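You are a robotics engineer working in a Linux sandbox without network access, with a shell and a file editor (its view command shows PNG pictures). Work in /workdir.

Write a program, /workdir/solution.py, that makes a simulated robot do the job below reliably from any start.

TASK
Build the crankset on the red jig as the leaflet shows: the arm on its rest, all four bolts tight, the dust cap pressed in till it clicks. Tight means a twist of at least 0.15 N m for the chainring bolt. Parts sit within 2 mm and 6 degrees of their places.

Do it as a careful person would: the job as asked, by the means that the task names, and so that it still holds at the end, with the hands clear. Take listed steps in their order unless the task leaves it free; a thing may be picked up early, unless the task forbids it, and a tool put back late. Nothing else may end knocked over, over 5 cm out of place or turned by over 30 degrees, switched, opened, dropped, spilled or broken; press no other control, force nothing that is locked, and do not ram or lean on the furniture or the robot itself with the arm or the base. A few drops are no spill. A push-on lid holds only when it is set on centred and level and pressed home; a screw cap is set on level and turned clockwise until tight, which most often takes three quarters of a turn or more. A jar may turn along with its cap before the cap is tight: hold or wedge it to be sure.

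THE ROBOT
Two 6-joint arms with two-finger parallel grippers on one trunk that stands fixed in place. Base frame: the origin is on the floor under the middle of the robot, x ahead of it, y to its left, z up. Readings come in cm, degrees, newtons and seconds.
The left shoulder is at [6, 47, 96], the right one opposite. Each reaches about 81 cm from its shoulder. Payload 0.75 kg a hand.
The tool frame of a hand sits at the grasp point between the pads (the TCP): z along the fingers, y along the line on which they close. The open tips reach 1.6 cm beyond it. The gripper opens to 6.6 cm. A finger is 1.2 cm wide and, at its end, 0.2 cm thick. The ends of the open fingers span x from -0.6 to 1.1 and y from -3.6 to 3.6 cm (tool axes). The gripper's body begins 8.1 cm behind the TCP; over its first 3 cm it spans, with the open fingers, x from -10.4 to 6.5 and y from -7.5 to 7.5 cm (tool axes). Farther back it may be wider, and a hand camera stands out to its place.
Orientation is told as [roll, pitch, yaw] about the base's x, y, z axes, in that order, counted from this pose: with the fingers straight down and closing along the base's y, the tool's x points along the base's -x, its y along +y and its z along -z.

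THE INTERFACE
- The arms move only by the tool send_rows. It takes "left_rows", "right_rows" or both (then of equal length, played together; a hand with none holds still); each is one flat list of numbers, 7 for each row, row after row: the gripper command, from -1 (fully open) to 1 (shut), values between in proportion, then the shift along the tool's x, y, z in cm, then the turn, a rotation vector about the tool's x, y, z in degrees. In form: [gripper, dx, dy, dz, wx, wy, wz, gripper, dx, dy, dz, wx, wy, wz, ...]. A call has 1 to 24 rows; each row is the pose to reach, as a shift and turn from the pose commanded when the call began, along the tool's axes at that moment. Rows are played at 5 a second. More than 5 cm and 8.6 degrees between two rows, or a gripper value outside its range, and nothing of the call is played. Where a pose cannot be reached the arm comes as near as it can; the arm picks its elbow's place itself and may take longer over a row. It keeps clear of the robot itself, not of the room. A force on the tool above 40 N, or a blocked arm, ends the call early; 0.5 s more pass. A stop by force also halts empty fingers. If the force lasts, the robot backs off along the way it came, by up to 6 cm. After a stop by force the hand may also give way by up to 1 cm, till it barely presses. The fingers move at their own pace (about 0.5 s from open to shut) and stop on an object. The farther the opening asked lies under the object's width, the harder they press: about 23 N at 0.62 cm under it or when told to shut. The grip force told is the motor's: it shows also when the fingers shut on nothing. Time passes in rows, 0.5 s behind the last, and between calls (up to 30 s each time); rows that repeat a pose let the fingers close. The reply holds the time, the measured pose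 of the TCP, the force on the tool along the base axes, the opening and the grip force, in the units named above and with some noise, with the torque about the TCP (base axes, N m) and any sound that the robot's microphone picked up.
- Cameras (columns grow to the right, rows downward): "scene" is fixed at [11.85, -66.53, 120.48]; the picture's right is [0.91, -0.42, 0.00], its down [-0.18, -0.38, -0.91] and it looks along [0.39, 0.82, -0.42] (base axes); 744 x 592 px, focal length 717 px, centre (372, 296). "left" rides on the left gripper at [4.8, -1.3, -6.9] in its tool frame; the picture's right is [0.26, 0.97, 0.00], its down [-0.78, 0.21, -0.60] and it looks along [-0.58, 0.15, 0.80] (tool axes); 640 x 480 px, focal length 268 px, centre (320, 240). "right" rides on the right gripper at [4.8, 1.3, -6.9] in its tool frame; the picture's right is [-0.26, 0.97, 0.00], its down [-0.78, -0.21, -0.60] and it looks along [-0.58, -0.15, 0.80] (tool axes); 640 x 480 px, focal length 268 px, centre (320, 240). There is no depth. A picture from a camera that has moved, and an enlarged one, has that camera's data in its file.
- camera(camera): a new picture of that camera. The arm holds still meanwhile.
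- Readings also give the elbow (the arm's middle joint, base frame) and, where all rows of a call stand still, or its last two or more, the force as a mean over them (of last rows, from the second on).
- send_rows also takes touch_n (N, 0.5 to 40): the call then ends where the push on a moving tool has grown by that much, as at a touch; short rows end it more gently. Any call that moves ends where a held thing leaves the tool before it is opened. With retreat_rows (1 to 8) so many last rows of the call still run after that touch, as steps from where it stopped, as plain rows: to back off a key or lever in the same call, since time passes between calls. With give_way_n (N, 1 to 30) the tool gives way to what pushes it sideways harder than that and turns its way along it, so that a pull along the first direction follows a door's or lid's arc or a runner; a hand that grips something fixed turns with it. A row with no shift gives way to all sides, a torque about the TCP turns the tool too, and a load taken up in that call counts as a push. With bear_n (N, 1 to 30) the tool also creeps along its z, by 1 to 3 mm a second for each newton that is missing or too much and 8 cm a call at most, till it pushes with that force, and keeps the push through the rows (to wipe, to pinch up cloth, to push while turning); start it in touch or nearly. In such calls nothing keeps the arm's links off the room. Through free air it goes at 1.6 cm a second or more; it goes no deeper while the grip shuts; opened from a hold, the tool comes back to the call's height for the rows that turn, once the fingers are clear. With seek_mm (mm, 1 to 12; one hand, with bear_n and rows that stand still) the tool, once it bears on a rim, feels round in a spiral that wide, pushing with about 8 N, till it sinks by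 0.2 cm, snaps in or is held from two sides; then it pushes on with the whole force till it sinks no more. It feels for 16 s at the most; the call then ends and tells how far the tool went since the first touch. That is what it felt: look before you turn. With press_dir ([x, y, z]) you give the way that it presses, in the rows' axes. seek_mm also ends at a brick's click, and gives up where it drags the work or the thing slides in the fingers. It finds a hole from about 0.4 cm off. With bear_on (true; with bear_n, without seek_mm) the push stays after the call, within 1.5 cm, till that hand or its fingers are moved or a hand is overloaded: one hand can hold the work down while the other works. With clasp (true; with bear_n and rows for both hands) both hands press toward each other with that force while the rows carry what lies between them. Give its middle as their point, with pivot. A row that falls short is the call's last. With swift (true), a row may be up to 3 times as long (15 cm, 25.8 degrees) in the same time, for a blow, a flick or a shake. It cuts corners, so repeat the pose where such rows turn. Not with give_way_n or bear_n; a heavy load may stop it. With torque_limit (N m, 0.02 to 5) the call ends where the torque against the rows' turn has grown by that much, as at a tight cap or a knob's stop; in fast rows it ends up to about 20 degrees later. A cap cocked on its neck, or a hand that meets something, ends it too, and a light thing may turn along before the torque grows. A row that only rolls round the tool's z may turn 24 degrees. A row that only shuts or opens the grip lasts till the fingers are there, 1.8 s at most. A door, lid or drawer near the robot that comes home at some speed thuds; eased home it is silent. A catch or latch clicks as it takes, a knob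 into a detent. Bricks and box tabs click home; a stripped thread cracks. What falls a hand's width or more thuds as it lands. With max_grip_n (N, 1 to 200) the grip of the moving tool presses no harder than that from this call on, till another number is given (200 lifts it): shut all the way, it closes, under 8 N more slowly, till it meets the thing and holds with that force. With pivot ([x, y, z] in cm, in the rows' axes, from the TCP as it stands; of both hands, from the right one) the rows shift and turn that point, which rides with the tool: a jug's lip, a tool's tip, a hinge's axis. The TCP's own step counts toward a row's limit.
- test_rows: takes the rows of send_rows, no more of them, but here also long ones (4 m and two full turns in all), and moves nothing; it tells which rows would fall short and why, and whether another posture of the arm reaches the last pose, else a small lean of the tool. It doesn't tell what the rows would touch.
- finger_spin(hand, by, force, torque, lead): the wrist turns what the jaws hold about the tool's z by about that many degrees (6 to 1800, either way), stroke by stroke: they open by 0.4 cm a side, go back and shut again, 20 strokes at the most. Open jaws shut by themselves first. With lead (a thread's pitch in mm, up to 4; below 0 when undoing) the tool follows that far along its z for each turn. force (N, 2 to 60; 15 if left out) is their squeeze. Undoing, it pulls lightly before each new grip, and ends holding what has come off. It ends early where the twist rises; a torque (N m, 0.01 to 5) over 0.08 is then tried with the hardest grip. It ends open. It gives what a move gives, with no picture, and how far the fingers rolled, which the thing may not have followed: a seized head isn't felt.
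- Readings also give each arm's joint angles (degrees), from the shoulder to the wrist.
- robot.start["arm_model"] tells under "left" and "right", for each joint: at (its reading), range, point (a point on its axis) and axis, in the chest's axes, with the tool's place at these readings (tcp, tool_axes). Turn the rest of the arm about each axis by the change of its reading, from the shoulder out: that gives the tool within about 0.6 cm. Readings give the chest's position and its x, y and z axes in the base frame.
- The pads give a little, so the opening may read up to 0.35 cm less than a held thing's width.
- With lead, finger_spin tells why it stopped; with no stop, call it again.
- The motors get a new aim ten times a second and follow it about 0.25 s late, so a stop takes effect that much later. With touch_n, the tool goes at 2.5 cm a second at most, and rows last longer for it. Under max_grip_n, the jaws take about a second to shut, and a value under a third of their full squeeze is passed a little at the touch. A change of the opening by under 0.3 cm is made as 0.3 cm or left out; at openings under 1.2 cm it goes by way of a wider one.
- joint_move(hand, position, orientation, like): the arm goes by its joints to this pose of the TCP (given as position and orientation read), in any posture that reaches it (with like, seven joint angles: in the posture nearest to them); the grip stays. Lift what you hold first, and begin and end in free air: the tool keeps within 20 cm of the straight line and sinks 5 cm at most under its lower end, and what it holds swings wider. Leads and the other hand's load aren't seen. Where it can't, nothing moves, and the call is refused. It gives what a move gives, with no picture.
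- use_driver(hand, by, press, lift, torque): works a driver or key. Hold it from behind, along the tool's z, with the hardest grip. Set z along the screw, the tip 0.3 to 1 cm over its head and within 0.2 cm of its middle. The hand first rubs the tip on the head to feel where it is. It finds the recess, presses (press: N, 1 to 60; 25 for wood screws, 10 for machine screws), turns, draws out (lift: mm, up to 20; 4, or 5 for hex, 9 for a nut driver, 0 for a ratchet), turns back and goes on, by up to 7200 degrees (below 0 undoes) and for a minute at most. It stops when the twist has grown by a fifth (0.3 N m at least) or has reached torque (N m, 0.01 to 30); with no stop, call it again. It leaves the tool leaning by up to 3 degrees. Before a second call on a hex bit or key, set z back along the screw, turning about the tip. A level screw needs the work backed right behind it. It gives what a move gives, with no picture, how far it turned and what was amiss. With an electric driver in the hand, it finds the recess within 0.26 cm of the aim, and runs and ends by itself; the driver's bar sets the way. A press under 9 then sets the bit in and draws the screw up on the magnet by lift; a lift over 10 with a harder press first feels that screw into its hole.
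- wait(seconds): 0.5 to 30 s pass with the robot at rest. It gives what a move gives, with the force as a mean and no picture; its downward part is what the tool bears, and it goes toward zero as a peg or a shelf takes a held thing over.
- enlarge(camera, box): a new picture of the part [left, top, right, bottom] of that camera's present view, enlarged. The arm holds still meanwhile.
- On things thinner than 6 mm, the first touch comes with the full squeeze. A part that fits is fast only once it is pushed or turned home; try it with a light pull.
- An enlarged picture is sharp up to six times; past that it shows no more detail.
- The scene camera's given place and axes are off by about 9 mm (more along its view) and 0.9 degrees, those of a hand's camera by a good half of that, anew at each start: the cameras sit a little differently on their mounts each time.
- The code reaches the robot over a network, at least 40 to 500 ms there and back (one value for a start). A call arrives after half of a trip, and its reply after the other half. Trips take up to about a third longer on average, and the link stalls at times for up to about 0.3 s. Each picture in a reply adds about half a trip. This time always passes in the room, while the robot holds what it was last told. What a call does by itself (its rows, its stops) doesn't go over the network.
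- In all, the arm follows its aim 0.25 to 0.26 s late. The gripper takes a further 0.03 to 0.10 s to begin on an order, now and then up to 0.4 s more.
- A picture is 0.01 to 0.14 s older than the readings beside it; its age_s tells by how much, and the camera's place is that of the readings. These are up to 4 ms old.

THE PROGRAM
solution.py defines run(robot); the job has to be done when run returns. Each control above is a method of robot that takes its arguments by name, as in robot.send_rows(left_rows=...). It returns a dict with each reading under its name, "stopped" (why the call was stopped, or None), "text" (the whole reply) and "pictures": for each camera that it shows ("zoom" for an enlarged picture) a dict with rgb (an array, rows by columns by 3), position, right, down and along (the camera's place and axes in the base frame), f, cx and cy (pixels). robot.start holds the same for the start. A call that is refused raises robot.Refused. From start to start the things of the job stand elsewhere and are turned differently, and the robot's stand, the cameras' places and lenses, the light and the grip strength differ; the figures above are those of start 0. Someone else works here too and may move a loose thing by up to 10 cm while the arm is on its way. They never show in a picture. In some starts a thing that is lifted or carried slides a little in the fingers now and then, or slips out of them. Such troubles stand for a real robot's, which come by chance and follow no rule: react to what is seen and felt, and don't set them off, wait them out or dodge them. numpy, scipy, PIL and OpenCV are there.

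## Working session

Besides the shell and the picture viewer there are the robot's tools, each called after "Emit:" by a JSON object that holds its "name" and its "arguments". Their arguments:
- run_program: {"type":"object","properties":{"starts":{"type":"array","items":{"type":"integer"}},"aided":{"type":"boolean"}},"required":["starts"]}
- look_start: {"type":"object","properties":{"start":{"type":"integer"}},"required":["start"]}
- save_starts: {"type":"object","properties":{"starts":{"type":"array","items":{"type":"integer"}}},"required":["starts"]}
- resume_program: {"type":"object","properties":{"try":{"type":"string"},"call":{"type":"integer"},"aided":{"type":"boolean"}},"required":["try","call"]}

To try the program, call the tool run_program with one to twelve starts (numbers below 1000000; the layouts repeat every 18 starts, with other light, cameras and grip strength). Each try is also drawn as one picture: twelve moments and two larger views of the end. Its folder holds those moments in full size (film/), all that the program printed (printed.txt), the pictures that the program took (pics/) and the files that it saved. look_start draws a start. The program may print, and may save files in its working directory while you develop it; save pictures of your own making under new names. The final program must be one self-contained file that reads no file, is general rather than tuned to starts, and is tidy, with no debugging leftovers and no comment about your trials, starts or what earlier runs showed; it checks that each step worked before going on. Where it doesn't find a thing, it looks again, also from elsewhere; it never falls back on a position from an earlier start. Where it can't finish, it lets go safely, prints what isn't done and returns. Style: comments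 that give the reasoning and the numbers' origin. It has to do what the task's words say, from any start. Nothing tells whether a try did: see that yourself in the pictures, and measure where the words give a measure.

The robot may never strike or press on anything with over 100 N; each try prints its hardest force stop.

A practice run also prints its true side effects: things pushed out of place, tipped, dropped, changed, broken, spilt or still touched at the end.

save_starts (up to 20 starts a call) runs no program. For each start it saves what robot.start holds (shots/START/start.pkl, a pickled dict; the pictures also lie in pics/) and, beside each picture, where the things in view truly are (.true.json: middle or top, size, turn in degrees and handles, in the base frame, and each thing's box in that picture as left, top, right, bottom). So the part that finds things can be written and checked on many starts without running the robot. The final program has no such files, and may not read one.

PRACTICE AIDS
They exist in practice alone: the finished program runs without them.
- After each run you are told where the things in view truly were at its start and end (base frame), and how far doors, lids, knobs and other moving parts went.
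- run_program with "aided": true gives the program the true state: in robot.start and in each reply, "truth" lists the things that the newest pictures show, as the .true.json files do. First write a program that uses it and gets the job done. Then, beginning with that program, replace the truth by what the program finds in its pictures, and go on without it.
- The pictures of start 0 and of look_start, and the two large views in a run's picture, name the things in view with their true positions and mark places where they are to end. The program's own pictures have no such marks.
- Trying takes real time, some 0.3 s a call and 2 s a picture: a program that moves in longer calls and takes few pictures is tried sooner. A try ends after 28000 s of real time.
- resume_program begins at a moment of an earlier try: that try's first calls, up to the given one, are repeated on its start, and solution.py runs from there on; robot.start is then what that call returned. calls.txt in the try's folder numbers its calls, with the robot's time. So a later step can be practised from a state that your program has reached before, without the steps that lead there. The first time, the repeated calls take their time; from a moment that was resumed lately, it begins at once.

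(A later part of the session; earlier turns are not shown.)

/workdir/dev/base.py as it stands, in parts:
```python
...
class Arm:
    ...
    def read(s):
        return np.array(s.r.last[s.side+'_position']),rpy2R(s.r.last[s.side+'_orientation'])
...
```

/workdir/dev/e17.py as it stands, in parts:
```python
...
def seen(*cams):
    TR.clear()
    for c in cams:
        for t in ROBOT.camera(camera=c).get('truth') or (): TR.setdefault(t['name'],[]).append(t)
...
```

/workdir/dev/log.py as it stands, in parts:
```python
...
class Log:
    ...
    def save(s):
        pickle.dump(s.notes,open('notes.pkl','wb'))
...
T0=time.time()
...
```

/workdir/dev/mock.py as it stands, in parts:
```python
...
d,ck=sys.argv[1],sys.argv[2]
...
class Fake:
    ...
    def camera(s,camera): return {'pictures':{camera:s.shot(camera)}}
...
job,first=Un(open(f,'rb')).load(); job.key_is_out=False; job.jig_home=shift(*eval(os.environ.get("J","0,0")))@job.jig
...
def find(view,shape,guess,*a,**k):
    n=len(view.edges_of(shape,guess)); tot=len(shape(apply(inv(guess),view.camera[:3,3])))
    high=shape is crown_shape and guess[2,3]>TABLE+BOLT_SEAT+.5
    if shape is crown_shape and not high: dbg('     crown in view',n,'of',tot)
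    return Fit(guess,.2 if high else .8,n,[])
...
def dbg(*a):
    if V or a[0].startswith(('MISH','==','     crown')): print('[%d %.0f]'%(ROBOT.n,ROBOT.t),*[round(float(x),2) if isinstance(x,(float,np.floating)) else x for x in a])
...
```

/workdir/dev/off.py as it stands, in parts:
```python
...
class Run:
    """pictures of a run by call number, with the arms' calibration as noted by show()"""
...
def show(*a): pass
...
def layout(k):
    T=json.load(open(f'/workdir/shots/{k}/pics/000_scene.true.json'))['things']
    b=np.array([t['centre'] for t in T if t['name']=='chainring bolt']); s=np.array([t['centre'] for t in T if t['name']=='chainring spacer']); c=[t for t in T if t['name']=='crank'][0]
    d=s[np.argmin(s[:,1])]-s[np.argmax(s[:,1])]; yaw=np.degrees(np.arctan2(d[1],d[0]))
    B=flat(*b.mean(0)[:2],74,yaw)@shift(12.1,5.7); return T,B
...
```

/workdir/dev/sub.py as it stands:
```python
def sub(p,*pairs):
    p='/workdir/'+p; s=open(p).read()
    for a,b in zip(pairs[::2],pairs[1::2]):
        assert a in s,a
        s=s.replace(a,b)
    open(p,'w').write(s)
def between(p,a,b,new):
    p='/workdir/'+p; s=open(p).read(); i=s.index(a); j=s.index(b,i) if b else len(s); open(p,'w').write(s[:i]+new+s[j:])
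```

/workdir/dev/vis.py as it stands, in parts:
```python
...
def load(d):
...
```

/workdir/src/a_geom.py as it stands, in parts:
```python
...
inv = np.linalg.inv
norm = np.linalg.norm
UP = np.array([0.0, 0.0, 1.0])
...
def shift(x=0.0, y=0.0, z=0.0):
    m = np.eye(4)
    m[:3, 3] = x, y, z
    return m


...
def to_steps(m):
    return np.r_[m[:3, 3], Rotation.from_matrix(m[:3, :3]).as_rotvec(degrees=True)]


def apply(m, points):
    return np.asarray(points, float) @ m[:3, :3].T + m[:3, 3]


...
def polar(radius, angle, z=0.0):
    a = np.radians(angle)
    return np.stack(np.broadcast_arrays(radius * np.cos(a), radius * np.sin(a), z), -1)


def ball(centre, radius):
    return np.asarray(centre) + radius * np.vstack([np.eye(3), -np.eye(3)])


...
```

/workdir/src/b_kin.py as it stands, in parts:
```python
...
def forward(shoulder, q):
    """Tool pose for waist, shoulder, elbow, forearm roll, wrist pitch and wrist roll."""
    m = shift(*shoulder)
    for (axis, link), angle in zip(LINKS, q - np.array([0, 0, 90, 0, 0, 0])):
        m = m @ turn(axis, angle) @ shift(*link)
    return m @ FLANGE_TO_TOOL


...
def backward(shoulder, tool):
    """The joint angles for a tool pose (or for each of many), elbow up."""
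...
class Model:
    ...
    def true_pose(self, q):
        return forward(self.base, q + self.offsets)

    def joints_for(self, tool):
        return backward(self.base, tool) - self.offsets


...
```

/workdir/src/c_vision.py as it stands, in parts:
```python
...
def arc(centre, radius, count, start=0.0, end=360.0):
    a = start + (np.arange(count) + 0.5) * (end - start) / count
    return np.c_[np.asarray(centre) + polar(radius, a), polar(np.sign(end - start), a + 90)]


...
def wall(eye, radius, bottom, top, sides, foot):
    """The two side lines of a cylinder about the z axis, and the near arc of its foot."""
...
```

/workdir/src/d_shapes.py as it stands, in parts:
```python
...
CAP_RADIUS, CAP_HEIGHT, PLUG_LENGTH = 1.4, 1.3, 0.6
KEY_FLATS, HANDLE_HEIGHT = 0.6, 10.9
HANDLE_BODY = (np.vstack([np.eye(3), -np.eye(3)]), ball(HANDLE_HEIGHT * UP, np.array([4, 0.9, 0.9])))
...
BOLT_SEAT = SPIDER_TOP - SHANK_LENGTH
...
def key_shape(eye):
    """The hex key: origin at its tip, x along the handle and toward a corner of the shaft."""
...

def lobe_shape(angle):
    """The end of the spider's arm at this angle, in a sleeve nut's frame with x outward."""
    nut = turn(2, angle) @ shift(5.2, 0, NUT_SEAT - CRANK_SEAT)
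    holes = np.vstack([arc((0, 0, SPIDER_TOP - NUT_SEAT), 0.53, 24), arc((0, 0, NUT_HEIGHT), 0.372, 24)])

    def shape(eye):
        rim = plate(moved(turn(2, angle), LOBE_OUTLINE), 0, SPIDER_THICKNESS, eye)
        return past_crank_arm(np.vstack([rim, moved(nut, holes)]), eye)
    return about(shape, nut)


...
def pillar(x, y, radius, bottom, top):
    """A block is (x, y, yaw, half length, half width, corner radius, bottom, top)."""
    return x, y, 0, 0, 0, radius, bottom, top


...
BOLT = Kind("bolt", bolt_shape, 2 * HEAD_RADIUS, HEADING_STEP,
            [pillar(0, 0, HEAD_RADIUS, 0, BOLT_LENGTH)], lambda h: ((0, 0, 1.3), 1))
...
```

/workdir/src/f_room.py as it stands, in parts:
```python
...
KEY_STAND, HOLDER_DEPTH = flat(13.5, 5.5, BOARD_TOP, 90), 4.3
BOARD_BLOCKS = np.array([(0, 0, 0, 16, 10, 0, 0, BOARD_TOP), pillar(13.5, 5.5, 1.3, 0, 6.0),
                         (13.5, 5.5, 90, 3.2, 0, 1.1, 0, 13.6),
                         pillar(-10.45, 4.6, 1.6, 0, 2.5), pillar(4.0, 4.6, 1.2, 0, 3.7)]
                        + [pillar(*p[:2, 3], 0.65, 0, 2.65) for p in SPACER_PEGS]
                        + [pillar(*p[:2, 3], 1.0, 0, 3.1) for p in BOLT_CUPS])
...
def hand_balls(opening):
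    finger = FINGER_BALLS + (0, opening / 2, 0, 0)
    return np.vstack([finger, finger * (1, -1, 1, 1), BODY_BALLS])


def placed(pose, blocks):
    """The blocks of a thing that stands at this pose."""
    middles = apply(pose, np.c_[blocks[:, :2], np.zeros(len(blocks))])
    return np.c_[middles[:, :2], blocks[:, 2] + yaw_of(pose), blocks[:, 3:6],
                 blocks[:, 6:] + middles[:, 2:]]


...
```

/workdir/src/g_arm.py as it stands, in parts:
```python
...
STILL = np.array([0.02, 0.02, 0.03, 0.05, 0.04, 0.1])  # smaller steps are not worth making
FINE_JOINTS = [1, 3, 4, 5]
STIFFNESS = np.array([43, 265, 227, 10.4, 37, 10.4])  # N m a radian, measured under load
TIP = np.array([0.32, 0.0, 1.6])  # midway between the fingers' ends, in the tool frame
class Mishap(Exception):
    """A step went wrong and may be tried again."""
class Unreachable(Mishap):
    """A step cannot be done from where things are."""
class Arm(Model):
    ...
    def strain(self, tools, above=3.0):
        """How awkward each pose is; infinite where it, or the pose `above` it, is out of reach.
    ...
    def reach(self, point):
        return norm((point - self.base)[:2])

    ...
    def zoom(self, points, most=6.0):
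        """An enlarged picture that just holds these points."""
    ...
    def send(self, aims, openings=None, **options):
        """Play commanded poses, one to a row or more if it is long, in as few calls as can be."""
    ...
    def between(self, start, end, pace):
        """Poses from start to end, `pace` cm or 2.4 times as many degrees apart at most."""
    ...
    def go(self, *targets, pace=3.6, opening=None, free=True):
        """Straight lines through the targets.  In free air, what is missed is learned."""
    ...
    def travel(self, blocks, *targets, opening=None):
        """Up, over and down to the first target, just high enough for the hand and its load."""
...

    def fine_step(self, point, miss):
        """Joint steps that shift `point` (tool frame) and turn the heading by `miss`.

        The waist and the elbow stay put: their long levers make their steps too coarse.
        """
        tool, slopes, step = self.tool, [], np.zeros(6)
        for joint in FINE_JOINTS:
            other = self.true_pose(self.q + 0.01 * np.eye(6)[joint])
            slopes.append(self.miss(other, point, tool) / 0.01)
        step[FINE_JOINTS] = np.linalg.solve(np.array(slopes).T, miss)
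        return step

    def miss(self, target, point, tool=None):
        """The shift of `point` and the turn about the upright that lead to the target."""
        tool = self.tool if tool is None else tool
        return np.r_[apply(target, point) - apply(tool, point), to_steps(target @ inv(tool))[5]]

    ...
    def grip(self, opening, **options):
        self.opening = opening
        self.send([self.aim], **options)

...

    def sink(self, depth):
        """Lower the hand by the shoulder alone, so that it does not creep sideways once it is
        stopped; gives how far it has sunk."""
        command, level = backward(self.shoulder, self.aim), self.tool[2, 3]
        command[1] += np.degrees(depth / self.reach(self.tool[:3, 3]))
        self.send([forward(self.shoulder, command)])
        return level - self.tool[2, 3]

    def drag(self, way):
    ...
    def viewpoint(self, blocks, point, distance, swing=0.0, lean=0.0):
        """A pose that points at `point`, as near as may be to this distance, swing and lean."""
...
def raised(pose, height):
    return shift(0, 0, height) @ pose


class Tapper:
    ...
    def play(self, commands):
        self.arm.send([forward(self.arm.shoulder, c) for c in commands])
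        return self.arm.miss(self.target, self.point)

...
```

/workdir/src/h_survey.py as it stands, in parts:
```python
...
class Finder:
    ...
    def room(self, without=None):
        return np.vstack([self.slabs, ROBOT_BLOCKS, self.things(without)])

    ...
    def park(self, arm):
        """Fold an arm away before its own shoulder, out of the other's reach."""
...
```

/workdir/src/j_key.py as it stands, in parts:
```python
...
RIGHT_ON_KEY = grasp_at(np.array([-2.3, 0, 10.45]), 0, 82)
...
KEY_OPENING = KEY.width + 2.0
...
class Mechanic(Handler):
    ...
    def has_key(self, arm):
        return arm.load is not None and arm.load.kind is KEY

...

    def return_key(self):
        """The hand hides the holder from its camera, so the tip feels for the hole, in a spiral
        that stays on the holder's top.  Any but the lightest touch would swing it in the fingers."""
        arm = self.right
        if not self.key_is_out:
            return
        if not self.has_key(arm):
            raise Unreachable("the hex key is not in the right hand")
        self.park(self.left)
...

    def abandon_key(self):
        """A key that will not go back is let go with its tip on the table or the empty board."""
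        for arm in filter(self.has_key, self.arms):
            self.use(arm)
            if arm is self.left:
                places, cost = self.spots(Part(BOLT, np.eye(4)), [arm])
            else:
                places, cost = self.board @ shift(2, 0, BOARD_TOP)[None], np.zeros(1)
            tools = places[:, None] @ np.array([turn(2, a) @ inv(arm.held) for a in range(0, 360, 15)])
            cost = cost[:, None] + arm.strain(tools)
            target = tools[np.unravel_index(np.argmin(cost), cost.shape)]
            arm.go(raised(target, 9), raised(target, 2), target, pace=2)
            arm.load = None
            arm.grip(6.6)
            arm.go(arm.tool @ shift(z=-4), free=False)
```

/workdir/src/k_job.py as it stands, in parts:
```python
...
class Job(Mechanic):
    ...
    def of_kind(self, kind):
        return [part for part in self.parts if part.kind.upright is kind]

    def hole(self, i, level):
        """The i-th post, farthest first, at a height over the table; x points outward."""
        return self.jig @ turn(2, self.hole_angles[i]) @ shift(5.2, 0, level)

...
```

View /tmp/a.png

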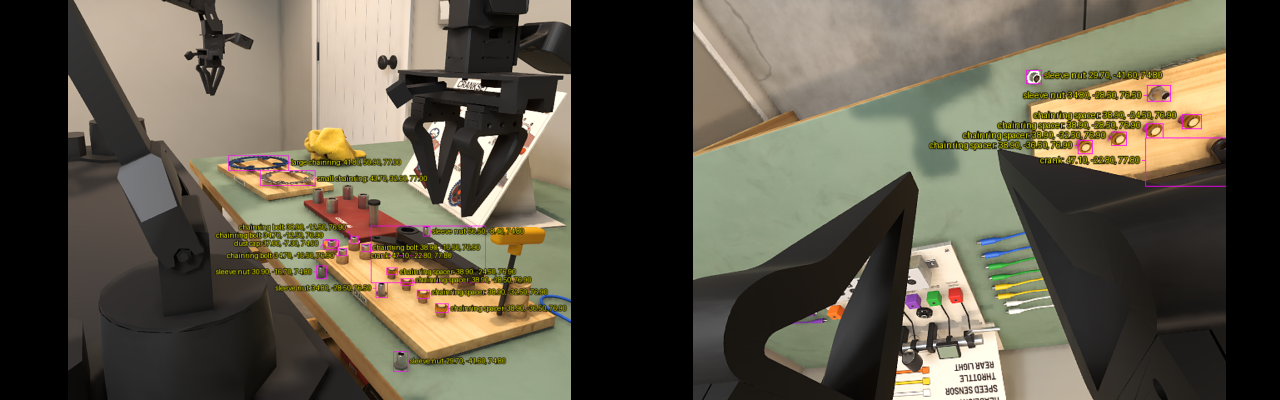

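```bash
cd /workdir && rm -f /tmp/a.png; python3 - <<'E'
from PIL import Image
import glob
im=Image.new('RGB',(1500,620))
f=Image.open('/workdir/runs/036_start9/film.png').convert('RGB'); im.paste(f.crop((460,810,570,940)).resize((500,590),Image.LANCZOS),(0,0))
f=Image.open(sorted(glob.glob('/workdir/runs/036_start9/film/*'))[-1]).convert('RGB'); print(sorted(glob.glob('/workdir/runs/036_start9/film/*'))[-3:]); im.paste(f.resize((1000,625)),(500,0))
im.save('/tmp/a.png')
E
python3 - <<'E'
import json,numpy as np
for k in range(18):
    c=json.load(open(f'/workdir/shots/{k}/pics/000_scene.json'))
    T=json.load(open(f'/workdir/shots/{k}/pics/000_scene.true.json'))['things']
    b=np.array([t['centre'] for t in T if t['name']=='chainring bolt']).mean(0)
    h=b+np.array([11.2,-25.6,3]); p=np.array(c['position']); d=h-p
    u=np.array([c['cx'],c['cy']])+c['f']*np.array([d@c['right'],d@c['down']])/(d@c['along'])
    print(k,p.round(0),h.round(0),u.round(0),round(np.linalg.norm(d)))
E
```

```text
['/workdir/runs/036_start9/film/09_218s.png', '/workdir/runs/036_start9/film/10_257s.png', '/workdir/runs/036_start9/film/11_290s.png']
0 [ 12. -67. 120.] [ 57. -27.  80.] [630. 450.] 72
1 [-11.  10. 217.] [ 54. -34.  80.] [612. 261.] 157
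2 [-23. -44. 110.] [ 59. -24.  80.] [628. 365.] 89
3 [  4. -69. 116.] [ 53. -30.  80.] [584. 392.] 72
4 [ -5. -87. 112.] [ 52. -40.  80.] [576. 400.] 80
5 [ 29. -83. 116.] [ 49. -29.  80.] [590. 465.] 68
6 [ 17.  20. 192.] [ 48. -45.  80.] [441. 119.] 133
7 [-23. -31. 157.] [ 48. -35.  80.] [679. 385.] 105
8 [  -2. -112.  115.] [ 63. -40.  80.] [556. 399.] 103
9 [  2. -83. 109.] [ 48. -40.  80.] [662. 423.] 70
10 [ 26. -88. 112.] [ 51. -48.  80.] [626. 497.] 57
11 [ 11.  30. 187.] [ 48. -35.  80.] [460.  69.] 131
12 [  12. -100.  115.] [ 48. -45.  80.] [615. 431.] 75
13 [  7.  18. 186.] [ 48. -35.  80.] [574. 203.] 125
14 [ 17. -81. 111.] [ 58. -30.  80.] [660. 431.] 72
15 [ 26.  18. 190.] [ 58. -30.  80.] [634. 264.] 124
16 [-12.  30. 218.] [ 48. -40.  80.] [524. 166.] 166
17 [ 17. -78. 115.] [ 60. -34.  80.] [685. 470.] 72
```

View /tmp/a.png

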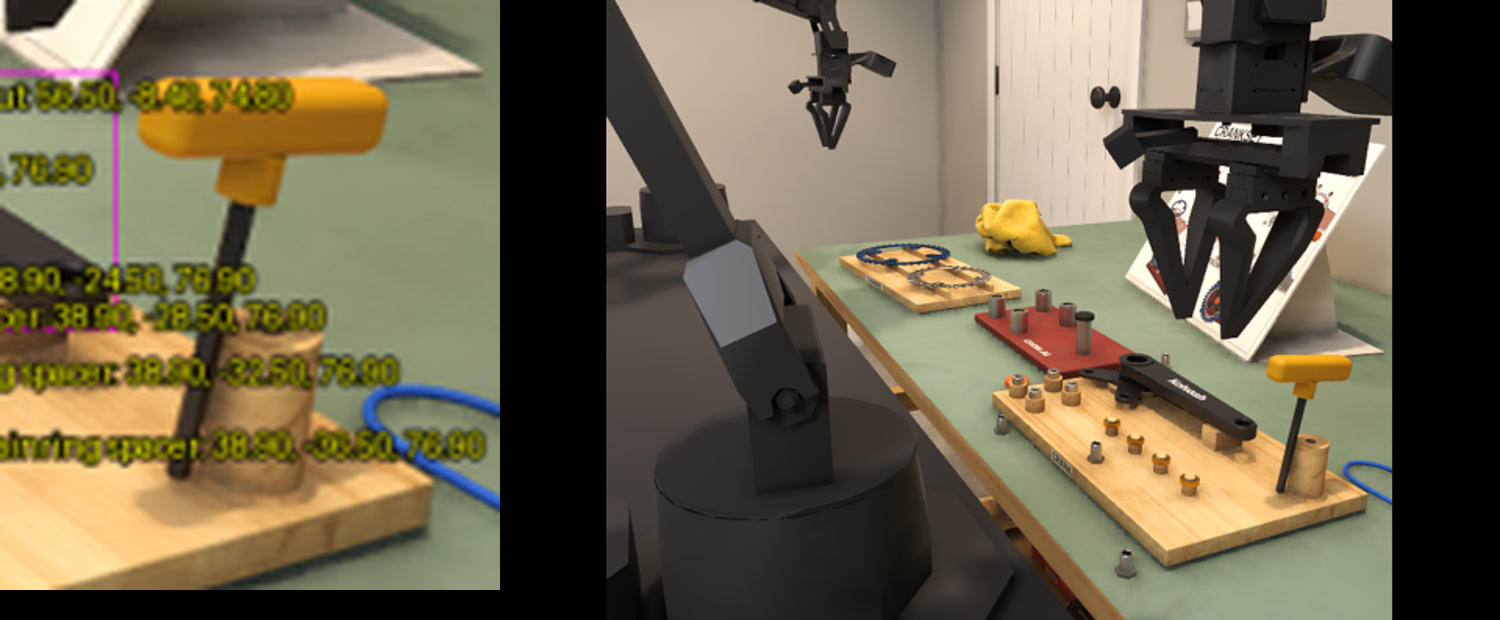

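```bash
cd /workdir; grep -n "^def circle\|^def wall\|^def segment\|^def rim\|^def post_shape\|^def hub_shape\|^def barrel_shape" -A11 src/c_vision.py src/d_shapes.py | cut -d- -f3- | head -80; grep -n "def look_from\|def park\|def use\|def room" -A13 src/*.py | cut -d- -f3-; grep -n "^def fit(" -A36 src/c_vision.py | cut -d- -f2-; grep -n "^LEANS\|^HEADINGS\|^LEVEL_HAND" src/*.py; grep -n "^class View" -A42 src/c_vision.py | grep -n "def "
```

```text
src/c_vision.py:12:def segment(a, b, count, margin=0.1):
    a, b = np.asarray(a, float), np.asarray(b, float)
    t = np.linspace(margin, 1 - margin, count)[:, None] if count != 1 else np.array([[0.5]])
    return np.c_[a + t * (b - a), np.tile((b - a) / norm(b - a), (count, 1))]


def shading(lines):
    """Lines along which shades run, without an edge at a known place; short directions mark them."""
    return np.vstack(lines) * (1, 1, 1, 0.5, 0.5, 0.5)


def rough(lines):

src/c_vision.py:60:def wall(eye, radius, bottom, top, sides, foot):
    """The two side lines of a cylinder about the z axis, and the near arc of its foot."""
    far = np.hypot(eye[0], eye[1])
    if far < 1.3 * radius:
        return np.zeros((0, 6))
    toward, half = np.degrees(np.arctan2(eye[1], eye[0])), np.degrees(np.arccos(radius / far))
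    return np.vstack([segment(polar(radius, a, bottom), polar(radius, a, top), sides, 0.15)
                      for a in (toward - half, toward + half)]
                     + [facing(eye, radius, bottom, foot, half)])


def unhidden(edges, eye, drums):

src/d_shapes.py:73:def post_shape(eye):
    return np.vstack([arc((0, 0, 0), POST_RADIUS, 48),
                      prism(hexagon(POCKET_FLATS, 30), 0, 0, np.zeros(3), 6, 0.15)])


src/d_shapes.py:78:def barrel_shape(eye, bottom=FLANGE, foot=10):
    """What shows of a sleeve nut above the level `bottom`."""
    return np.vstack([wall(eye, BARREL, bottom, NUT_HEIGHT - 0.15, 7, foot),
                      arc((0, 0, NUT_HEIGHT), 0.437, 28), arc((0, 0, NUT_HEIGHT), 0.372, 24)])


def nut_shape(eye):
    return unhidden(np.vstack([prism(hexagon(NUT_FLATS), 0, FLANGE, eye, 6, 0.15), barrel_shape(eye)]),
                    eye, [(0, 0, BARREL - 0.01, FLANGE, NUT_HEIGHT - 0.12)])


def sheen(eye, radius, bottom, top, count):

src/d_shapes.py:184:def hub_shape(eye):
    """What a cap held over the hub leaves to be seen."""
    return np.vstack([facing(eye, 1.87, HUB_TOP, 40, 100), facing(eye, 1.145, HUB_TOP, 30, 60)])


def stack_shape(level):
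    """The jig with its four nuts, of which all above `level` shows."""
    def shape(eye):
        nuts = [moved(shift(*seat), barrel_shape(eye - seat, level - NUT_SEAT, 0))
                for seat in HOLES + NUT_SEAT * UP]
        return np.vstack(nuts + [jig_shape(eye)[::2]] * (level == POST_TOP))
    return shape

src/d_shapes.py:295:def rim_grip(radius):
    """A ring is pinched across its rim, midway between two lobes."""
    return lambda h: (polar(radius, h + 90, -0.15), 1) if h % 90 == 0 else None


NUT = Kind("sleeve nut", nut_shape, 2 * BARREL, 60, [pillar(0, 0, 0.8, 0, NUT_HEIGHT)],
           lambda h: ((0, 0, 0.55), 1))
SPACER = Kind("spacer", spacer_shape, 2 * SPACER_RADIUS, HEADING_STEP,
              [pillar(0, 0, SPACER_RADIUS, 0, SPACER_HEIGHT + 0.2)], lambda h: ((0, 0, 0.0), 1))
BOLT = Kind("bolt", bolt_shape, 2 * HEAD_RADIUS, HEADING_STEP,
            [pillar(0, 0, HEAD_RADIUS, 0, BOLT_LENGTH)], lambda h: ((0, 0, 1.3), 1))
CAP = Kind("dust cap", cap_shape, 2 * CAP_RADIUS, HEADING_STEP,
src/h_survey.py:94:    def room(self, without=None):
        return np.vstack([self.slabs, ROBOT_BLOCKS, self.things(without)])

    def ground(self, point):
        return max(slab[7] for slab in self.slabs if within(slab, point)[0] or slab[7] == TABLE)

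src/h_survey.py:100:    def park(self, arm):
        """Fold an arm away before its own shoulder, out of the other's reach."""
        home = reach_to(np.array([29.0, 1.06 * arm.shoulder[1], TABLE + 22]), 0, 0)
        if arm.bend < 0:
            arm.go(raised(arm.tool, 5), LEVEL_HAND)
            arm.bend = 1
            arm.anchor(home)
        if norm(arm.tool[:3, 3] - home[:3, 3]) > 3:
            arm.travel(self.room(), home)

src/h_survey.py:110:    def use(self, arm):
        self.park(self.right if arm is self.left else self.left)

src/h_survey.py:113:    def look_from(self, arm, point, distance, swing=0.0):
        """The camera sees a wide band across the point that the fingers aim at, 14 cm deep."""
        self.use(arm)
        arm.opening = 6.6
        arm.travel(self.room(), arm.viewpoint(self.room(), point, distance, swing))
        return arm.look()

    def learn_arm(self, arm, colour, shape, corners, top, blocks, sights):
        """Calibrate an arm on a slab; gives the slab's pose."""
        view = arm.view_from(self.robot.start["pictures"][arm.side])
        arm.lens = view.f, view.centre
        fingers = seat_camera(view)
        balance_colours(view)
        for station in (None, (38, 0.3), (38, 0.7), (38, 0.0), (48, 0.4)):
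240:def fit(views, shape, pose, spread, reaches=(4, 3, 2, 2), prior=None, image=None):
    """Draw a shape onto the nearest edges.  spread: how far it may leave `prior`, in its axes."""
    prior, weight = pose if prior is None else prior, 1 / np.asarray(spread, float) ** 2
    for reach in reaches:
        sights, total = [], 0
        for view in views:
            edges = view.edges_of(shape, pose)
            edges = edges[~is_shading(edges)]
            total += len(edges)
            if len(edges):
                u, n = view.trace(inv(view.camera) @ pose, edges)
                found, ok = view.nearest_edges(u, n, reach, image)
                sights.append((view, edges[ok, :3], found[ok], n[ok]))
        for _ in range(4):
            h, g, near = np.diag(weight), weight * to_steps(inv(prior) @ pose), 0
            for view, points, found, n in sights:
                m = inv(view.camera) @ pose
                p = apply(m, points)
                miss = ((view.project(p) - found) * n).sum(1)
                pull = (view.f / p[:, 2:]
                        * np.c_[n, -(n * p[:, :2]).sum(1) / p[:, 2]]) @ m[:3, :3]
                j = np.c_[pull, np.radians(np.cross(points, pull))]
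                # Neighbouring points err alike, so all of them count as some 30 free ones.
                sigma = max(0.5, reach / 4)
                w = min(1, 30 / max(len(miss), 1)) / (sigma ** 2 + miss ** 2)
                h, g = h + j.T @ (w[:, None] * j), g + j.T @ (w * miss)
                near += (np.abs(miss) < view.tolerance(pose)).sum()
            pose = pose @ from_steps(-np.linalg.solve(h, g))
    return Fit(pose, near / max(total, 1), total, sights)


def shaded_share(view, shape, pose):
    """The share for a shape with shading, scaled to match that of a shape with edges alone.

    A table's rim has shades as well, but all of one direction; so those across must show too.
    On a thread the edges' mean strength is 0.6 and more, on the bare table 0.1 to 0.3.
    """
src/d_shapes.py:240:HEADINGS = np.arange(0, 360, HEADING_STEP)
src/d_shapes.py:241:LEANS = np.arange(0, 56, 5)
src/h_survey.py:12:LEVEL_HAND = reach_to(np.array([48.0, -50.0, TABLE + 30]), -4, 85)  # room to turn the wrist up
4:115-    def __init__(self, arm, picture):
16:127-    def tool(self):
20:131-    def camera(self):
23:134-    def project(self, in_camera):
26:137-    def pixels(self, points):
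30:141-    def on_level(self, pixels, z):
36:147-    def shows(self, points, margin=0.04):
```

```bash
cd /workdir && python3 - <<'E'
exec(open('dev/sub.py').read())
sub('src/d_shapes.py','''def lobe_shape(angle):''','''def tip_shape(eye):
    edges = key_shape(eye)
    return edges[edges[:, 2] < 2]


def holder_shape(eye):
    """The hex key's holder: origin in the mouth of its hole."""
    return np.vstack([arc((0, 0, 0), HOLDER_RADIUS, 32), arc((0, 0, 0), 0.4, 24),
                      wall(eye, HOLDER_RADIUS, -3, 0, 8, 0)])


def lobe_shape(angle):''',
'KEY_FLATS, HANDLE_HEIGHT = 0.6, 10.9','KEY_FLATS, HANDLE_HEIGHT, HOLDER_RADIUS = 0.6, 10.9, 1.3')
sub('src/f_room.py','pillar(13.5, 5.5, 1.3, 0, 6.0)','pillar(13.5, 5.5, HOLDER_RADIUS, 0, 6.0)')
sub('src/g_arm.py','''    def fine_step(self, point, miss):
        """Joint steps that shift `point` (tool frame) and turn the heading by `miss`.

        The waist and the elbow stay put: their long levers make their steps too coarse.
        """
        tool, slopes, step = self.tool, [], np.zeros(6)
        for joint in FINE_JOINTS:
            other = self.true_pose(self.q + 0.01 * np.eye(6)[joint])
            slopes.append(self.miss(other, point, tool) / 0.01)
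        step[FINE_JOINTS] = np.linalg.solve(np.array(slopes).T, miss)
        return step
''','''    def fine_step(self, point, miss, joints=FINE_JOINTS):
        """Joint steps that shift `point` (tool frame) and, with four, turn the heading by `miss`."""
        tool, slopes, step = self.tool, [], np.zeros(6)
        for joint in joints:
            other = self.true_pose(self.q + 0.01 * np.eye(6)[joint])
            slopes.append(self.miss(other, point, tool)[:len(joints)] / 0.01)
        step[list(joints)] = np.linalg.solve(np.array(slopes).T, miss)
        return step
''','FINE_JOINTS = [1, 3, 4, 5]\n','FINE_JOINTS = (1, 3, 4, 5)  # the long levers of waist and elbow make their steps too coarse\n',
'''    def sink(self, depth):
        """Lower the hand by the shoulder alone, so that it does not creep sideways once it is
        stopped; gives how far it has sunk."""
        command, level = backward(self.shoulder, self.aim), self.tool[2, 3]
        command[1] += np.degrees(depth / self.reach(self.tool[:3, 3]))
        self.send([forward(self.shoulder, command)])
        return level - self.tool[2, 3]
''','''    def nod(self, depth):
        """The step that lowers the hand by the shoulder alone; so it does not creep once stopped."""
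        return np.degrees(depth / self.reach(self.tool[:3, 3])) * np.eye(6)[1]

    def sink(self, depth):
        """Gives how far the hand has followed."""
        level = self.tool[2, 3]
        self.send([forward(self.shoulder, backward(self.shoulder, self.aim) + self.nod(depth))])
        return level - self.tool[2, 3]
''')
between('src/j_key.py','    def return_key(self):','    def abandon_key(self):','''    def see_holder(self):
        """The right hand hides the holder from its own camera, so the left one looks from afar."""
        arm, mouth = self.left, raised(self.board @ KEY_STAND, HOLDER_DEPTH)
        distance = max(27, arm.reach(mouth[:3, 3]) - 70)  # well clear of the right hand
        arm.travel(self.room(), arm.viewpoint(self.room(), mouth[:3, 3], distance, lean=50))
        view = arm.zoom(ball(mouth[:3, 3], 4))
        found = find(view, holder_shape, mouth, (1.2, 1.2, 0.01, 0.1, 0.1, 0.01), count=2500)
        show("holder", view, (holder_shape, found.pose))  # DEV
        dbg("  holder", found.share, to_steps(inv(mouth) @ found.pose), norm(view.camera[:3, 3] - mouth[:3, 3]))  # DEV
        if found.share < 0.3:
            raise Mishap("the hex key's holder is not to be seen")
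        return found.pose

    def tip_offset(self, mouth, height=0.0):
        """How far the key's tip lies beside the holder's mouth; None if it is not seen."""
        view = self.left.zoom(ball(mouth[:3, 3], 4))
        found = find(view, tip_shape, raised(mouth, height), (0.5, 0.5, 0.005, 1, 3, 0.5), count=1500)
        show("tip", view, (tip_shape, found.pose), (holder_shape, mouth))  # DEV
        dbg("  tip", found.share, (found.pose - mouth)[:3, 3], to_steps(inv(mouth) @ found.pose)[3:])  # DEV
        return (found.pose - mouth)[:3, 3] * (1, 1, 0) if found.share > 0.4 else None

    def return_key(self):
        """The hole leaves under 1 mm of play, and each touch swings the key a little in the
        fingers.  So the tip is set down lightly, and aimed anew from where it is seen to stand."""
        arm = self.right
        if not self.key_is_out:
            return
        if not self.has_key(arm):
            raise Unreachable("the hex key is not in the right hand")
        self.park(self.left)
        home, tip, stops = self.board @ KEY_STAND @ inv(arm.held), arm.held[:3, 3], [HOLDER_DEPTH]

        def height():
            """Of the tip over the holder's top, which is where it has mostly been stopped."""
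            return -arm.miss(home, tip)[2] - np.median(stops)

        def goes_in():
            while arm.sink(0.35) > 0.15 and height() > -0.9:
                continue
            dbg("  key tap", height(), np.median(stops), arm.miss(home, tip))  # DEV
            return height() < -0.55

        arm.go(raised(home, 10))
        mouth = self.see_holder()
        arm.go(raised(home, HOLDER_DEPTH + 1.6), raised(home, HOLDER_DEPTH + 0.6), pace=1.5)
        offset, drop = self.tip_offset(mouth, height()), height()
        # The aims circle the hole's middle, since a picture may err by as much as the play.
        for aside in polar(0.05 * np.sqrt(np.arange(16)), 137.5 * np.arange(16)):
            if offset is None:
                raise Mishap("the hex key's tip is not to be seen")
            # Shoulder, elbow and the hand's roll move the tip; the waist's steps are too coarse.
            there = arm.q + arm.fine_step(tip, aside - offset - drop * UP, (1, 2, 5))
            clear = arm.q - arm.nod(max(0.6 - height(), 0))
            arm.go(*map(arm.true_pose, (clear, there - arm.nod(0.7), there - arm.nod(0.3))), pace=0.5)
            if goes_in():
                break
            offset = self.tip_offset(mouth)
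            if offset is not None and norm(offset) < 0.17 and goes_in():  # it may just have rubbed
                break
            stops, drop = [*stops, height() + np.median(stops)], 0.0
        else:
            raise Mishap("the hex key does not go into its holder")
        arm.go(raised(home, HOLDER_DEPTH - 1.5), raised(home, 0.3), pace=1.0, free=False)
        dbg("  key down", arm.miss(home, tip))  # DEV
        arm.load, self.key_is_out = None, False
        arm.grip(KEY_OPENING)
        arm.go(raised(arm.tool, 3), raised(arm.tool, 6), free=False)
        offset = self.tip_offset(mouth)
        if offset is None or norm(offset) > 0.6:
            raise Unreachable("the hex key is not seen standing in its holder")

''')
E
grep -n "def land" -A10 src/g_arm.py; cat dev/mock.py | head -60; cat > /tmp/t2.py <<'E'
exec(open('/workdir/dev/off.py').read())
class Rb: pass
import pickle
for k in range(18):
    rb=Rb(); rb.start=pickle.load(open(f'/workdir/shots/{k}/start.pkl','rb')); L,Rr=Arm(rb,'left'),Arm(rb,'right'); Rr.bend=-1
    T,B=layout(k); mouth=raised(B@KEY_STAND,HOLDER_DEPTH); p=mouth[:3,3]
    blocks=placed(B,BOARD_BLOCKS); dist=max(27,L.reach(p)-70); L.opening=3.8
    try: v=L.viewpoint(blocks,p,dist,lean=50)
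    except Exception as e: print(k,e); continue
    home=B@KEY_STAND@RIGHT_ON_KEY
    a=hand_balls(3.8); pa=apply(v,a[:,:3]); gap=min((norm(pa[:,None]-apply(raised(home,h),a[:,:3])[None],axis=-1)-a[:,3,None]-a[None,:,3]).min() for h in (0,5,10))
    cam=(v@L.mount)[:3,3]; d=cam-p
    Rr.q=Rr.joints_for(raised(home,4.5)); tip=inv(RIGHT_ON_KEY)[:3,3]
    print(k,p.round(),'d',round(norm(d)),'elev',round(np.degrees(np.arcsin(d[2]/norm(d)))),'gap',round(gap,1),'strain',L.strain(v).round(1),'x',Rr.fine_step(tip,[1,0,0],(1,2,5))[[1,2,5]],'y',Rr.fine_step(tip,[0,1,0],(1,2,5))[[1,2,5]])
E
python3 /tmp/t2.py
```

```text
331:    def land(self):
332-        """Come down onto a surface near the target, with some 3 N, and let up at once.
333-
334-        The last of the way is the shoulder's alone, so that a stopped hand does not creep.
335-        """
336-        sink = np.degrees(1 / self.arm.reach(self.target[:3, 3])) * np.eye(6)[1]
337-        rows = [self.level(-0.4, 1) + depth * sink for depth in (0, 0.3, 0.55, 0.8, 0.8)]
338-        return self.play([self.level(-0.8, 1)] + rows + [self.level(-0.4, 0) + 0.4 * sink])
339-
340-    def tap(self, lift, press):
341-        """Up by `lift`, over, and down till `press` under the target; gives what is missing."""
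"""crash test of the late steps: ideal arms, simple contact, fits that return the guess"""
exec(open('/workdir/dev/off.py').read())
import traceback
KINDS=[f for k in(NUT,SPACER,BOLT,CAP,SMALL_RING,LARGE_RING,CRANK,KEY) for f in k.forms]
d,ck=sys.argv[1],sys.argv[2]
R=Run(d); f=glob.glob(f'/workdir/runs/{d}/ck{ck}_*.pkl')[0]; call=int(f.split('_')[-1][:-4])
pic=dict(R.log[0][2]['pictures']['left']); pic['rgb']=cv2.imdecode(pic['rgb'],1)
class Fake:
    class Refused(Exception): pass
    notes=[]; n=0; t=0
    def rep(s,**k):
        s.n+=1; r={'stopped':None,'time':s.t,'heard':s.heard,'pictures':{}}
        for a in job.arms:
            m=shift(*-a.bias)@forward(a.shoulder,s.q[a.side])
            r[a.side+'_position']=m[:3,3]; r[a.side+'_orientation']=Rotation.from_matrix((m@FINGERS_DOWN)[:3,:3]).as_euler('xyz',degrees=True)
            r[a.side+'_width']=s.w[a.side]; r[a.side+'_grip_force']=20; r[a.side+'_contact_force']=np.zeros(3); r[a.side+'_ft_torque']=np.array([0,0,s.tw])
        return r
    def goto(s,a,aim):
        c=backward(a.shoulder,aim); c=c-(a.slack(c)-c); q=np.clip(s.q[a.side],c-PLAY,c+PLAY)
        if a is job.left and job.has_key(a):
            key=a.true_pose(q)@a.held; tip=key[:3,3]; floor=0; s.tw=0
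            for b in job.of_kind(BOLT):
                if b.fitted:
                    r=norm((tip-b.pose[:3,3])[:2]); z=TABLE+BOLT_SEAT
                    if r<2: floor=z+(1.52 if r<.12 else 1.9 if r<.9 else 1.1)
                    if r<.3 and tip[2]<z+1.8:
                        s.y0=yaw_of(key) if s.y0 is None else s.y0; s.tw=0.012*max(wrap(s.y0-yaw_of(key))-6,0)
            if floor and tip[2]>floor+.5: s.y0=None
            if tip[2]<floor: q=a.joints_for(raised(a.true_pose(q),floor-tip[2]))
        s.q[a.side]=q; s.aim[a.side]=aim; s.t+=.2
    def send_rows(s,left_rows=None,right_rows=None,swift=False,**k):
        a=job.left if left_rows else job.right; rows=np.reshape(left_rows or right_rows,(-1,7)); assert len(rows)<=24
        base=s.aim[a.side]; last=np.eye(4)
        for r in rows:
            m=from_steps(r[1:]); st=to_steps(inv(last)@m); last=m
            assert norm(st[:3])<=5*(1+2*swift) and norm(st[3:])<=(24 if norm(st[:5])<1e-4 else 8.6)*(1+2*swift),st
            s.goto(a,base@m); s.w[a.side]=max((1-r[0])*3.3,s.wid)
        s.t+=.5; return s.rep()
    def joint_move(s,hand,position,orientation,like):
        a=getattr(job,hand); s.goto(a,read_pose({'x_position':position,'x_orientation':orientation},'x')); s.t+=2; return s.rep()
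    def shot(s,side):
        a=getattr(job,side); c=forward(a.shoulder,s.q[side])@nominal_mount(side); s.n+=1; s.t+=.3
        return {**pic,'position':c[:3,3],'right':c[:3,0],'down':c[:3,1],'along':c[:3,2],'f':a.lens[0],'cx':a.lens[1][0]+.5,'cy':a.lens[1][1]+.5}
    def camera(s,camera): return {'pictures':{camera:s.shot(camera)}}
    def enlarge(s,camera,box):
        p=s.shot(camera); k=640/(box[2]-box[0]); p.update(f=p['f']*k,cx=(p['cx']-box[0])*k,cy=(p['cy']-box[1])*k); return {'pictures':{'zoom':p}}
ROBOT=Fake()
class Un(pickle.Unpickler):
    def persistent_load(s,p): return KINDS[p[1]] if p[0]=='k' else ROBOT if p[0]=='r' else R.log[call][2] if p[0]=='y' else globals()[p[1]]
job,first=Un(open(f,'rb')).load(); job.key_is_out=False; job.jig_home=shift(*eval(os.environ.get("J","0,0")))@job.jig
ROBOT.q={a.side:a.q for a in job.arms}; ROBOT.aim={a.side:a.aim for a in job.arms}; ROBOT.w={a.side:a.width for a in job.arms}; ROBOT.tw=0; ROBOT.heard=''; ROBOT.y0=None; ROBOT.wid=1.7
def find(view,shape,guess,*a,**k):
    n=len(view.edges_of(shape,guess)); tot=len(shape(apply(inv(guess),view.camera[:3,3])))
    high=shape is crown_shape and guess[2,3]>TABLE+BOLT_SEAT+.5
    if shape is crown_shape and not high: dbg('     crown in view',n,'of',tot)
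    return Fit(guess,.2 if high else .8,n,[])
def fit(views,shape,pose,*a,**k): return Fit(pose,.8,60,[])
def find_slab(view,c,s,k,t,guess,*a): return Fit(guess,.8,60,[])
def match(view,kind,guess,radius): return Fit(guess,.8,60,[])
def TRUTH(p): return []
0 [ 57. -27.  80.] d 36 elev 33 gap 6.9 strain 0.5 x [ 1.5  -2.29 -3.58] y [ 0.05 -0.08  5.18]
1 [ 53. -34.  80.] d 36 elev 28 gap 8.5 strain 1.2 x [ 1.41 -2.12 -3.04] y [-0.02  0.04  5.35]
2 [ 58. -25.  80.] d 36 elev 33 gap 6.1 strain 0.1 x [ 1.65 -2.59 -4.37] y [-0.04  0.06  5.41]
3 [ 53. -30.  80.] d 36 elev 33 gap 7.1 strain 0.6 x [ 1.49 -2.26 -3.82] y [ 0.   -0.    5.29]
4 [ 52. -40.  80.] d 40 elev 29 gap 12.6 strain 1.7 x [ 1.28 -1.86 -1.54] y [ 0.03 -0.05  5.26]
5 [ 50. -29.  80.] d 36 elev 33 gap 7.5 strain 0.2 x [ 1.55 -2.4  -4.71] y [ 0.01 -0.02  5.26]
6 [ 48. -45.  80.] d 47 elev 30 gap 18.6 strain 0.8 x [ 1.23 -1.77 -0.55] y [ 0.   -0.    5.29]
7 [ 48. -35.  80.] d 36 elev 28 gap 9.3 strain 1.3 x [ 1.4  -2.1  -3.42] y [ 0.   -0.    5.29]
8 [ 63. -40.  80.] d 50 elev 30 gap 19.8 strain 1.6 x [ 1.34 -1.99 -1.09] y [ 0.   -0.    5.29]
9 [ 48. -40.  80.] d 39 elev 28 gap 11.8 strain 1.3 x [ 1.29 -1.88 -1.98] y [ 0.   -0.    5.29]
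10 [ 51. -47.  80.] d 50 elev 30 gap 21.6 strain 1.8 x [ 1.24 -1.79  0.21] y [ 0.03 -0.04  5.3 ]
11 [ 48. -35.  80.] d 36 elev 28 gap 9.3 strain 1.3 x [ 1.4  -2.1  -3.42] y [ 0.   -0.    5.29]
12 [ 48. -45.  80.] d 47 elev 30 gap 18.6 strain 0.8 x [ 1.23 -1.77 -0.55] y [ 0.   -0.    5.29]
13 [ 49. -34.  80.] d 36 elev 33 gap 8.2 strain 1.7 x [ 1.38 -2.04 -3.23] y [ 0.05 -0.07  5.19]
14 [ 58. -31.  80.] d 36 elev 28 gap 8.0 strain 1.2 x [ 1.47 -2.24 -3.17] y [-0.02  0.04  5.35]
15 [ 58. -30.  80.] d 36 elev 28 gap 8.1 strain 1.2 x [ 1.46 -2.23 -3.15] y [ 0.   -0.    5.29]
16 [ 48. -40.  80.] d 36 elev 28 gap 9.5 strain 2.3 x [ 1.31 -1.91 -2.24] y [-0.01  0.02  5.31]
17 [ 60. -34.  80.] d 39 elev 28 gap 10.4 strain 1.5 x [ 1.41 -2.12 -2.36] y [-0.01  0.02  5.31]
```

```bash
cd /workdir && python3 - <<'E'
exec(open('dev/sub.py').read())
sub('src/g_arm.py','''        sink = np.degrees(1 / self.arm.reach(self.target[:3, 3])) * np.eye(6)[1]
''','''        sink = self.arm.nod(1.0)
''')
sub('src/j_key.py','''            if offset is None:
                raise Mishap("the hex key's tip is not to be seen")
            # Shoulder, elbow and the hand's roll move the tip; the waist's steps are too coarse.
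            there = arm.q + arm.fine_step(tip, aside - offset - drop * UP, (1, 2, 5))
''','''            # Shoulder, elbow and the hand's roll move the tip; the waist's steps are too coarse.
            move = aside - (last if offset is None else offset) - drop * UP
            there, last = arm.q + arm.fine_step(tip, move, (1, 2, 5)), aside
''','''        offset, drop = self.tip_offset(mouth, height()), height()
''','''        offset, drop, last = self.tip_offset(mouth, height()), height(), np.zeros(3)
''')
E
cat > dev/e25.py <<'E'
def ORDER(job,steps,first):
    yield 0
    rng=np.random.default_rng(int(job.jig_home[0,3]*100))
    b=job.of_kind(BOLT)[0]; b.fitted=True; b.pose=job.hole(0,BOLT_SEAT)
    yield from (23,24,29,30)
    for k in range(3):
        if time.time()-T0<5.0*60 and not job.key_is_out:
            yield 23
            job.right.held=job.right.held@shift(*rng.normal(0,(.35,.2,0))); dbg('perturbed')
            yield 30
LIMIT=7.5
E
J=0,0 python3 dev/mock.py 034_start9 23 2>&1 | tail -5 | cut -c1-200
cat > /tmp/t3.py <<'E'
exec(open('/workdir/dev/off.py').read())
R=Run('036_start8'); a=R.arms['left']
for i in list(range(192,199))+list(range(240,244))+[252,253]:
    n,k,r=R.log[i]
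    if 'left_position' in r: print(i,n,len(k.get('left_rows',[]))//7,np.array(r['left_position']),np.array(r['left_orientation']),np.array(r['left_joint angles']),r['stopped'],[x for x in r.get('text','').split('\n') if 'short' in x or 'reach' in x][:1])
E
python3 /tmp/t3.py | cut -c1-260
```

```text
[64 94] == putting the hex key away
[79 117] == dust cap
[92 134] == pressing the dust cap in
[102 146] == pushing the jig back
end 103 149.9
192 send_rows 1 [51.28 20.79 75.98] [ -4.1 -48.1 -16.8] [  33.1   38.6    0.   113.  -156.8   20.9  169.1] None []
193 send_rows 1 [51.57 20.84 76.01] [ -4.2 -48.  -16.7] [  32.8   38.8    0.   112.5 -157.    20.4  169. ] None []
194 send_rows 1 [51.88 20.7  76.01] [ -4.2 -48.  -16.6] [  32.8   39.1    0.   111.6 -156.5   19.9  168.5] None []
195 send_rows 1 [51.9  20.61 76.02] [ -4.1 -48.  -17. ] [  32.8   39.1    0.   111.6 -156.9   19.8  168.6] None []
196 send_rows 5 [47.08 22.21 79.47] [ -4.2 -48.3 -16.7] [  35.1   28.7    0.   124.2 -154.5   22.5  168.5] None []
197 send_rows 8 [48.69 19.99 82.68] [ -3.5 -41.7 -20.5] [  34.7   25.1    0.   115.1 -105.     6.1  115.7] None ["left hand out of reach, approached as far as the arm can: row 2 (row 2: the arm can't take that pose from this posture; short by 3.0 cm and 7.0 de
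198 send_rows 1 [48.72 19.97 82.73] [ -3.6 -41.7 -20.4] [  34.7   25.1    0.   115.  -105.     6.1  115.7] None []
240 send_rows 5 [46.62  5.56 79.08] [ -5.  -48.4 -21.8] [  51.3   40.8    0.    97.8 -105.5   17.6  126.2] None []
241 send_rows 8 [55.13 13.17 92.34] [ -2.8 -13.8 -31.2] [33.8 43.3  0.  50.6  2.2 72.2  1.9] None []
243 send_rows 8 [51.74 18.91 82.32] [ -3.7 -40.9 -19.9] [ 33.5  29.6   0.  106.8 -60.9   6.   70.9] None ["left hand out of reach, approached as far as the arm can: row 5 (row 5: the arm can't take that pose from this posture; short by 0.8 cm and 1.0 degrees)"
253 send_rows 8 [51.96 18.85 82.32] [ -3.9 -41.1 -19.8] [ 33.3  29.9   0.  106.4 -61.1   5.7  71.2] None ["left hand out of reach, approached as far as the arm can: row 5 (row 5: the arm can't take that pose from this posture; short by 0.8 cm and 1.0 degrees)"
```

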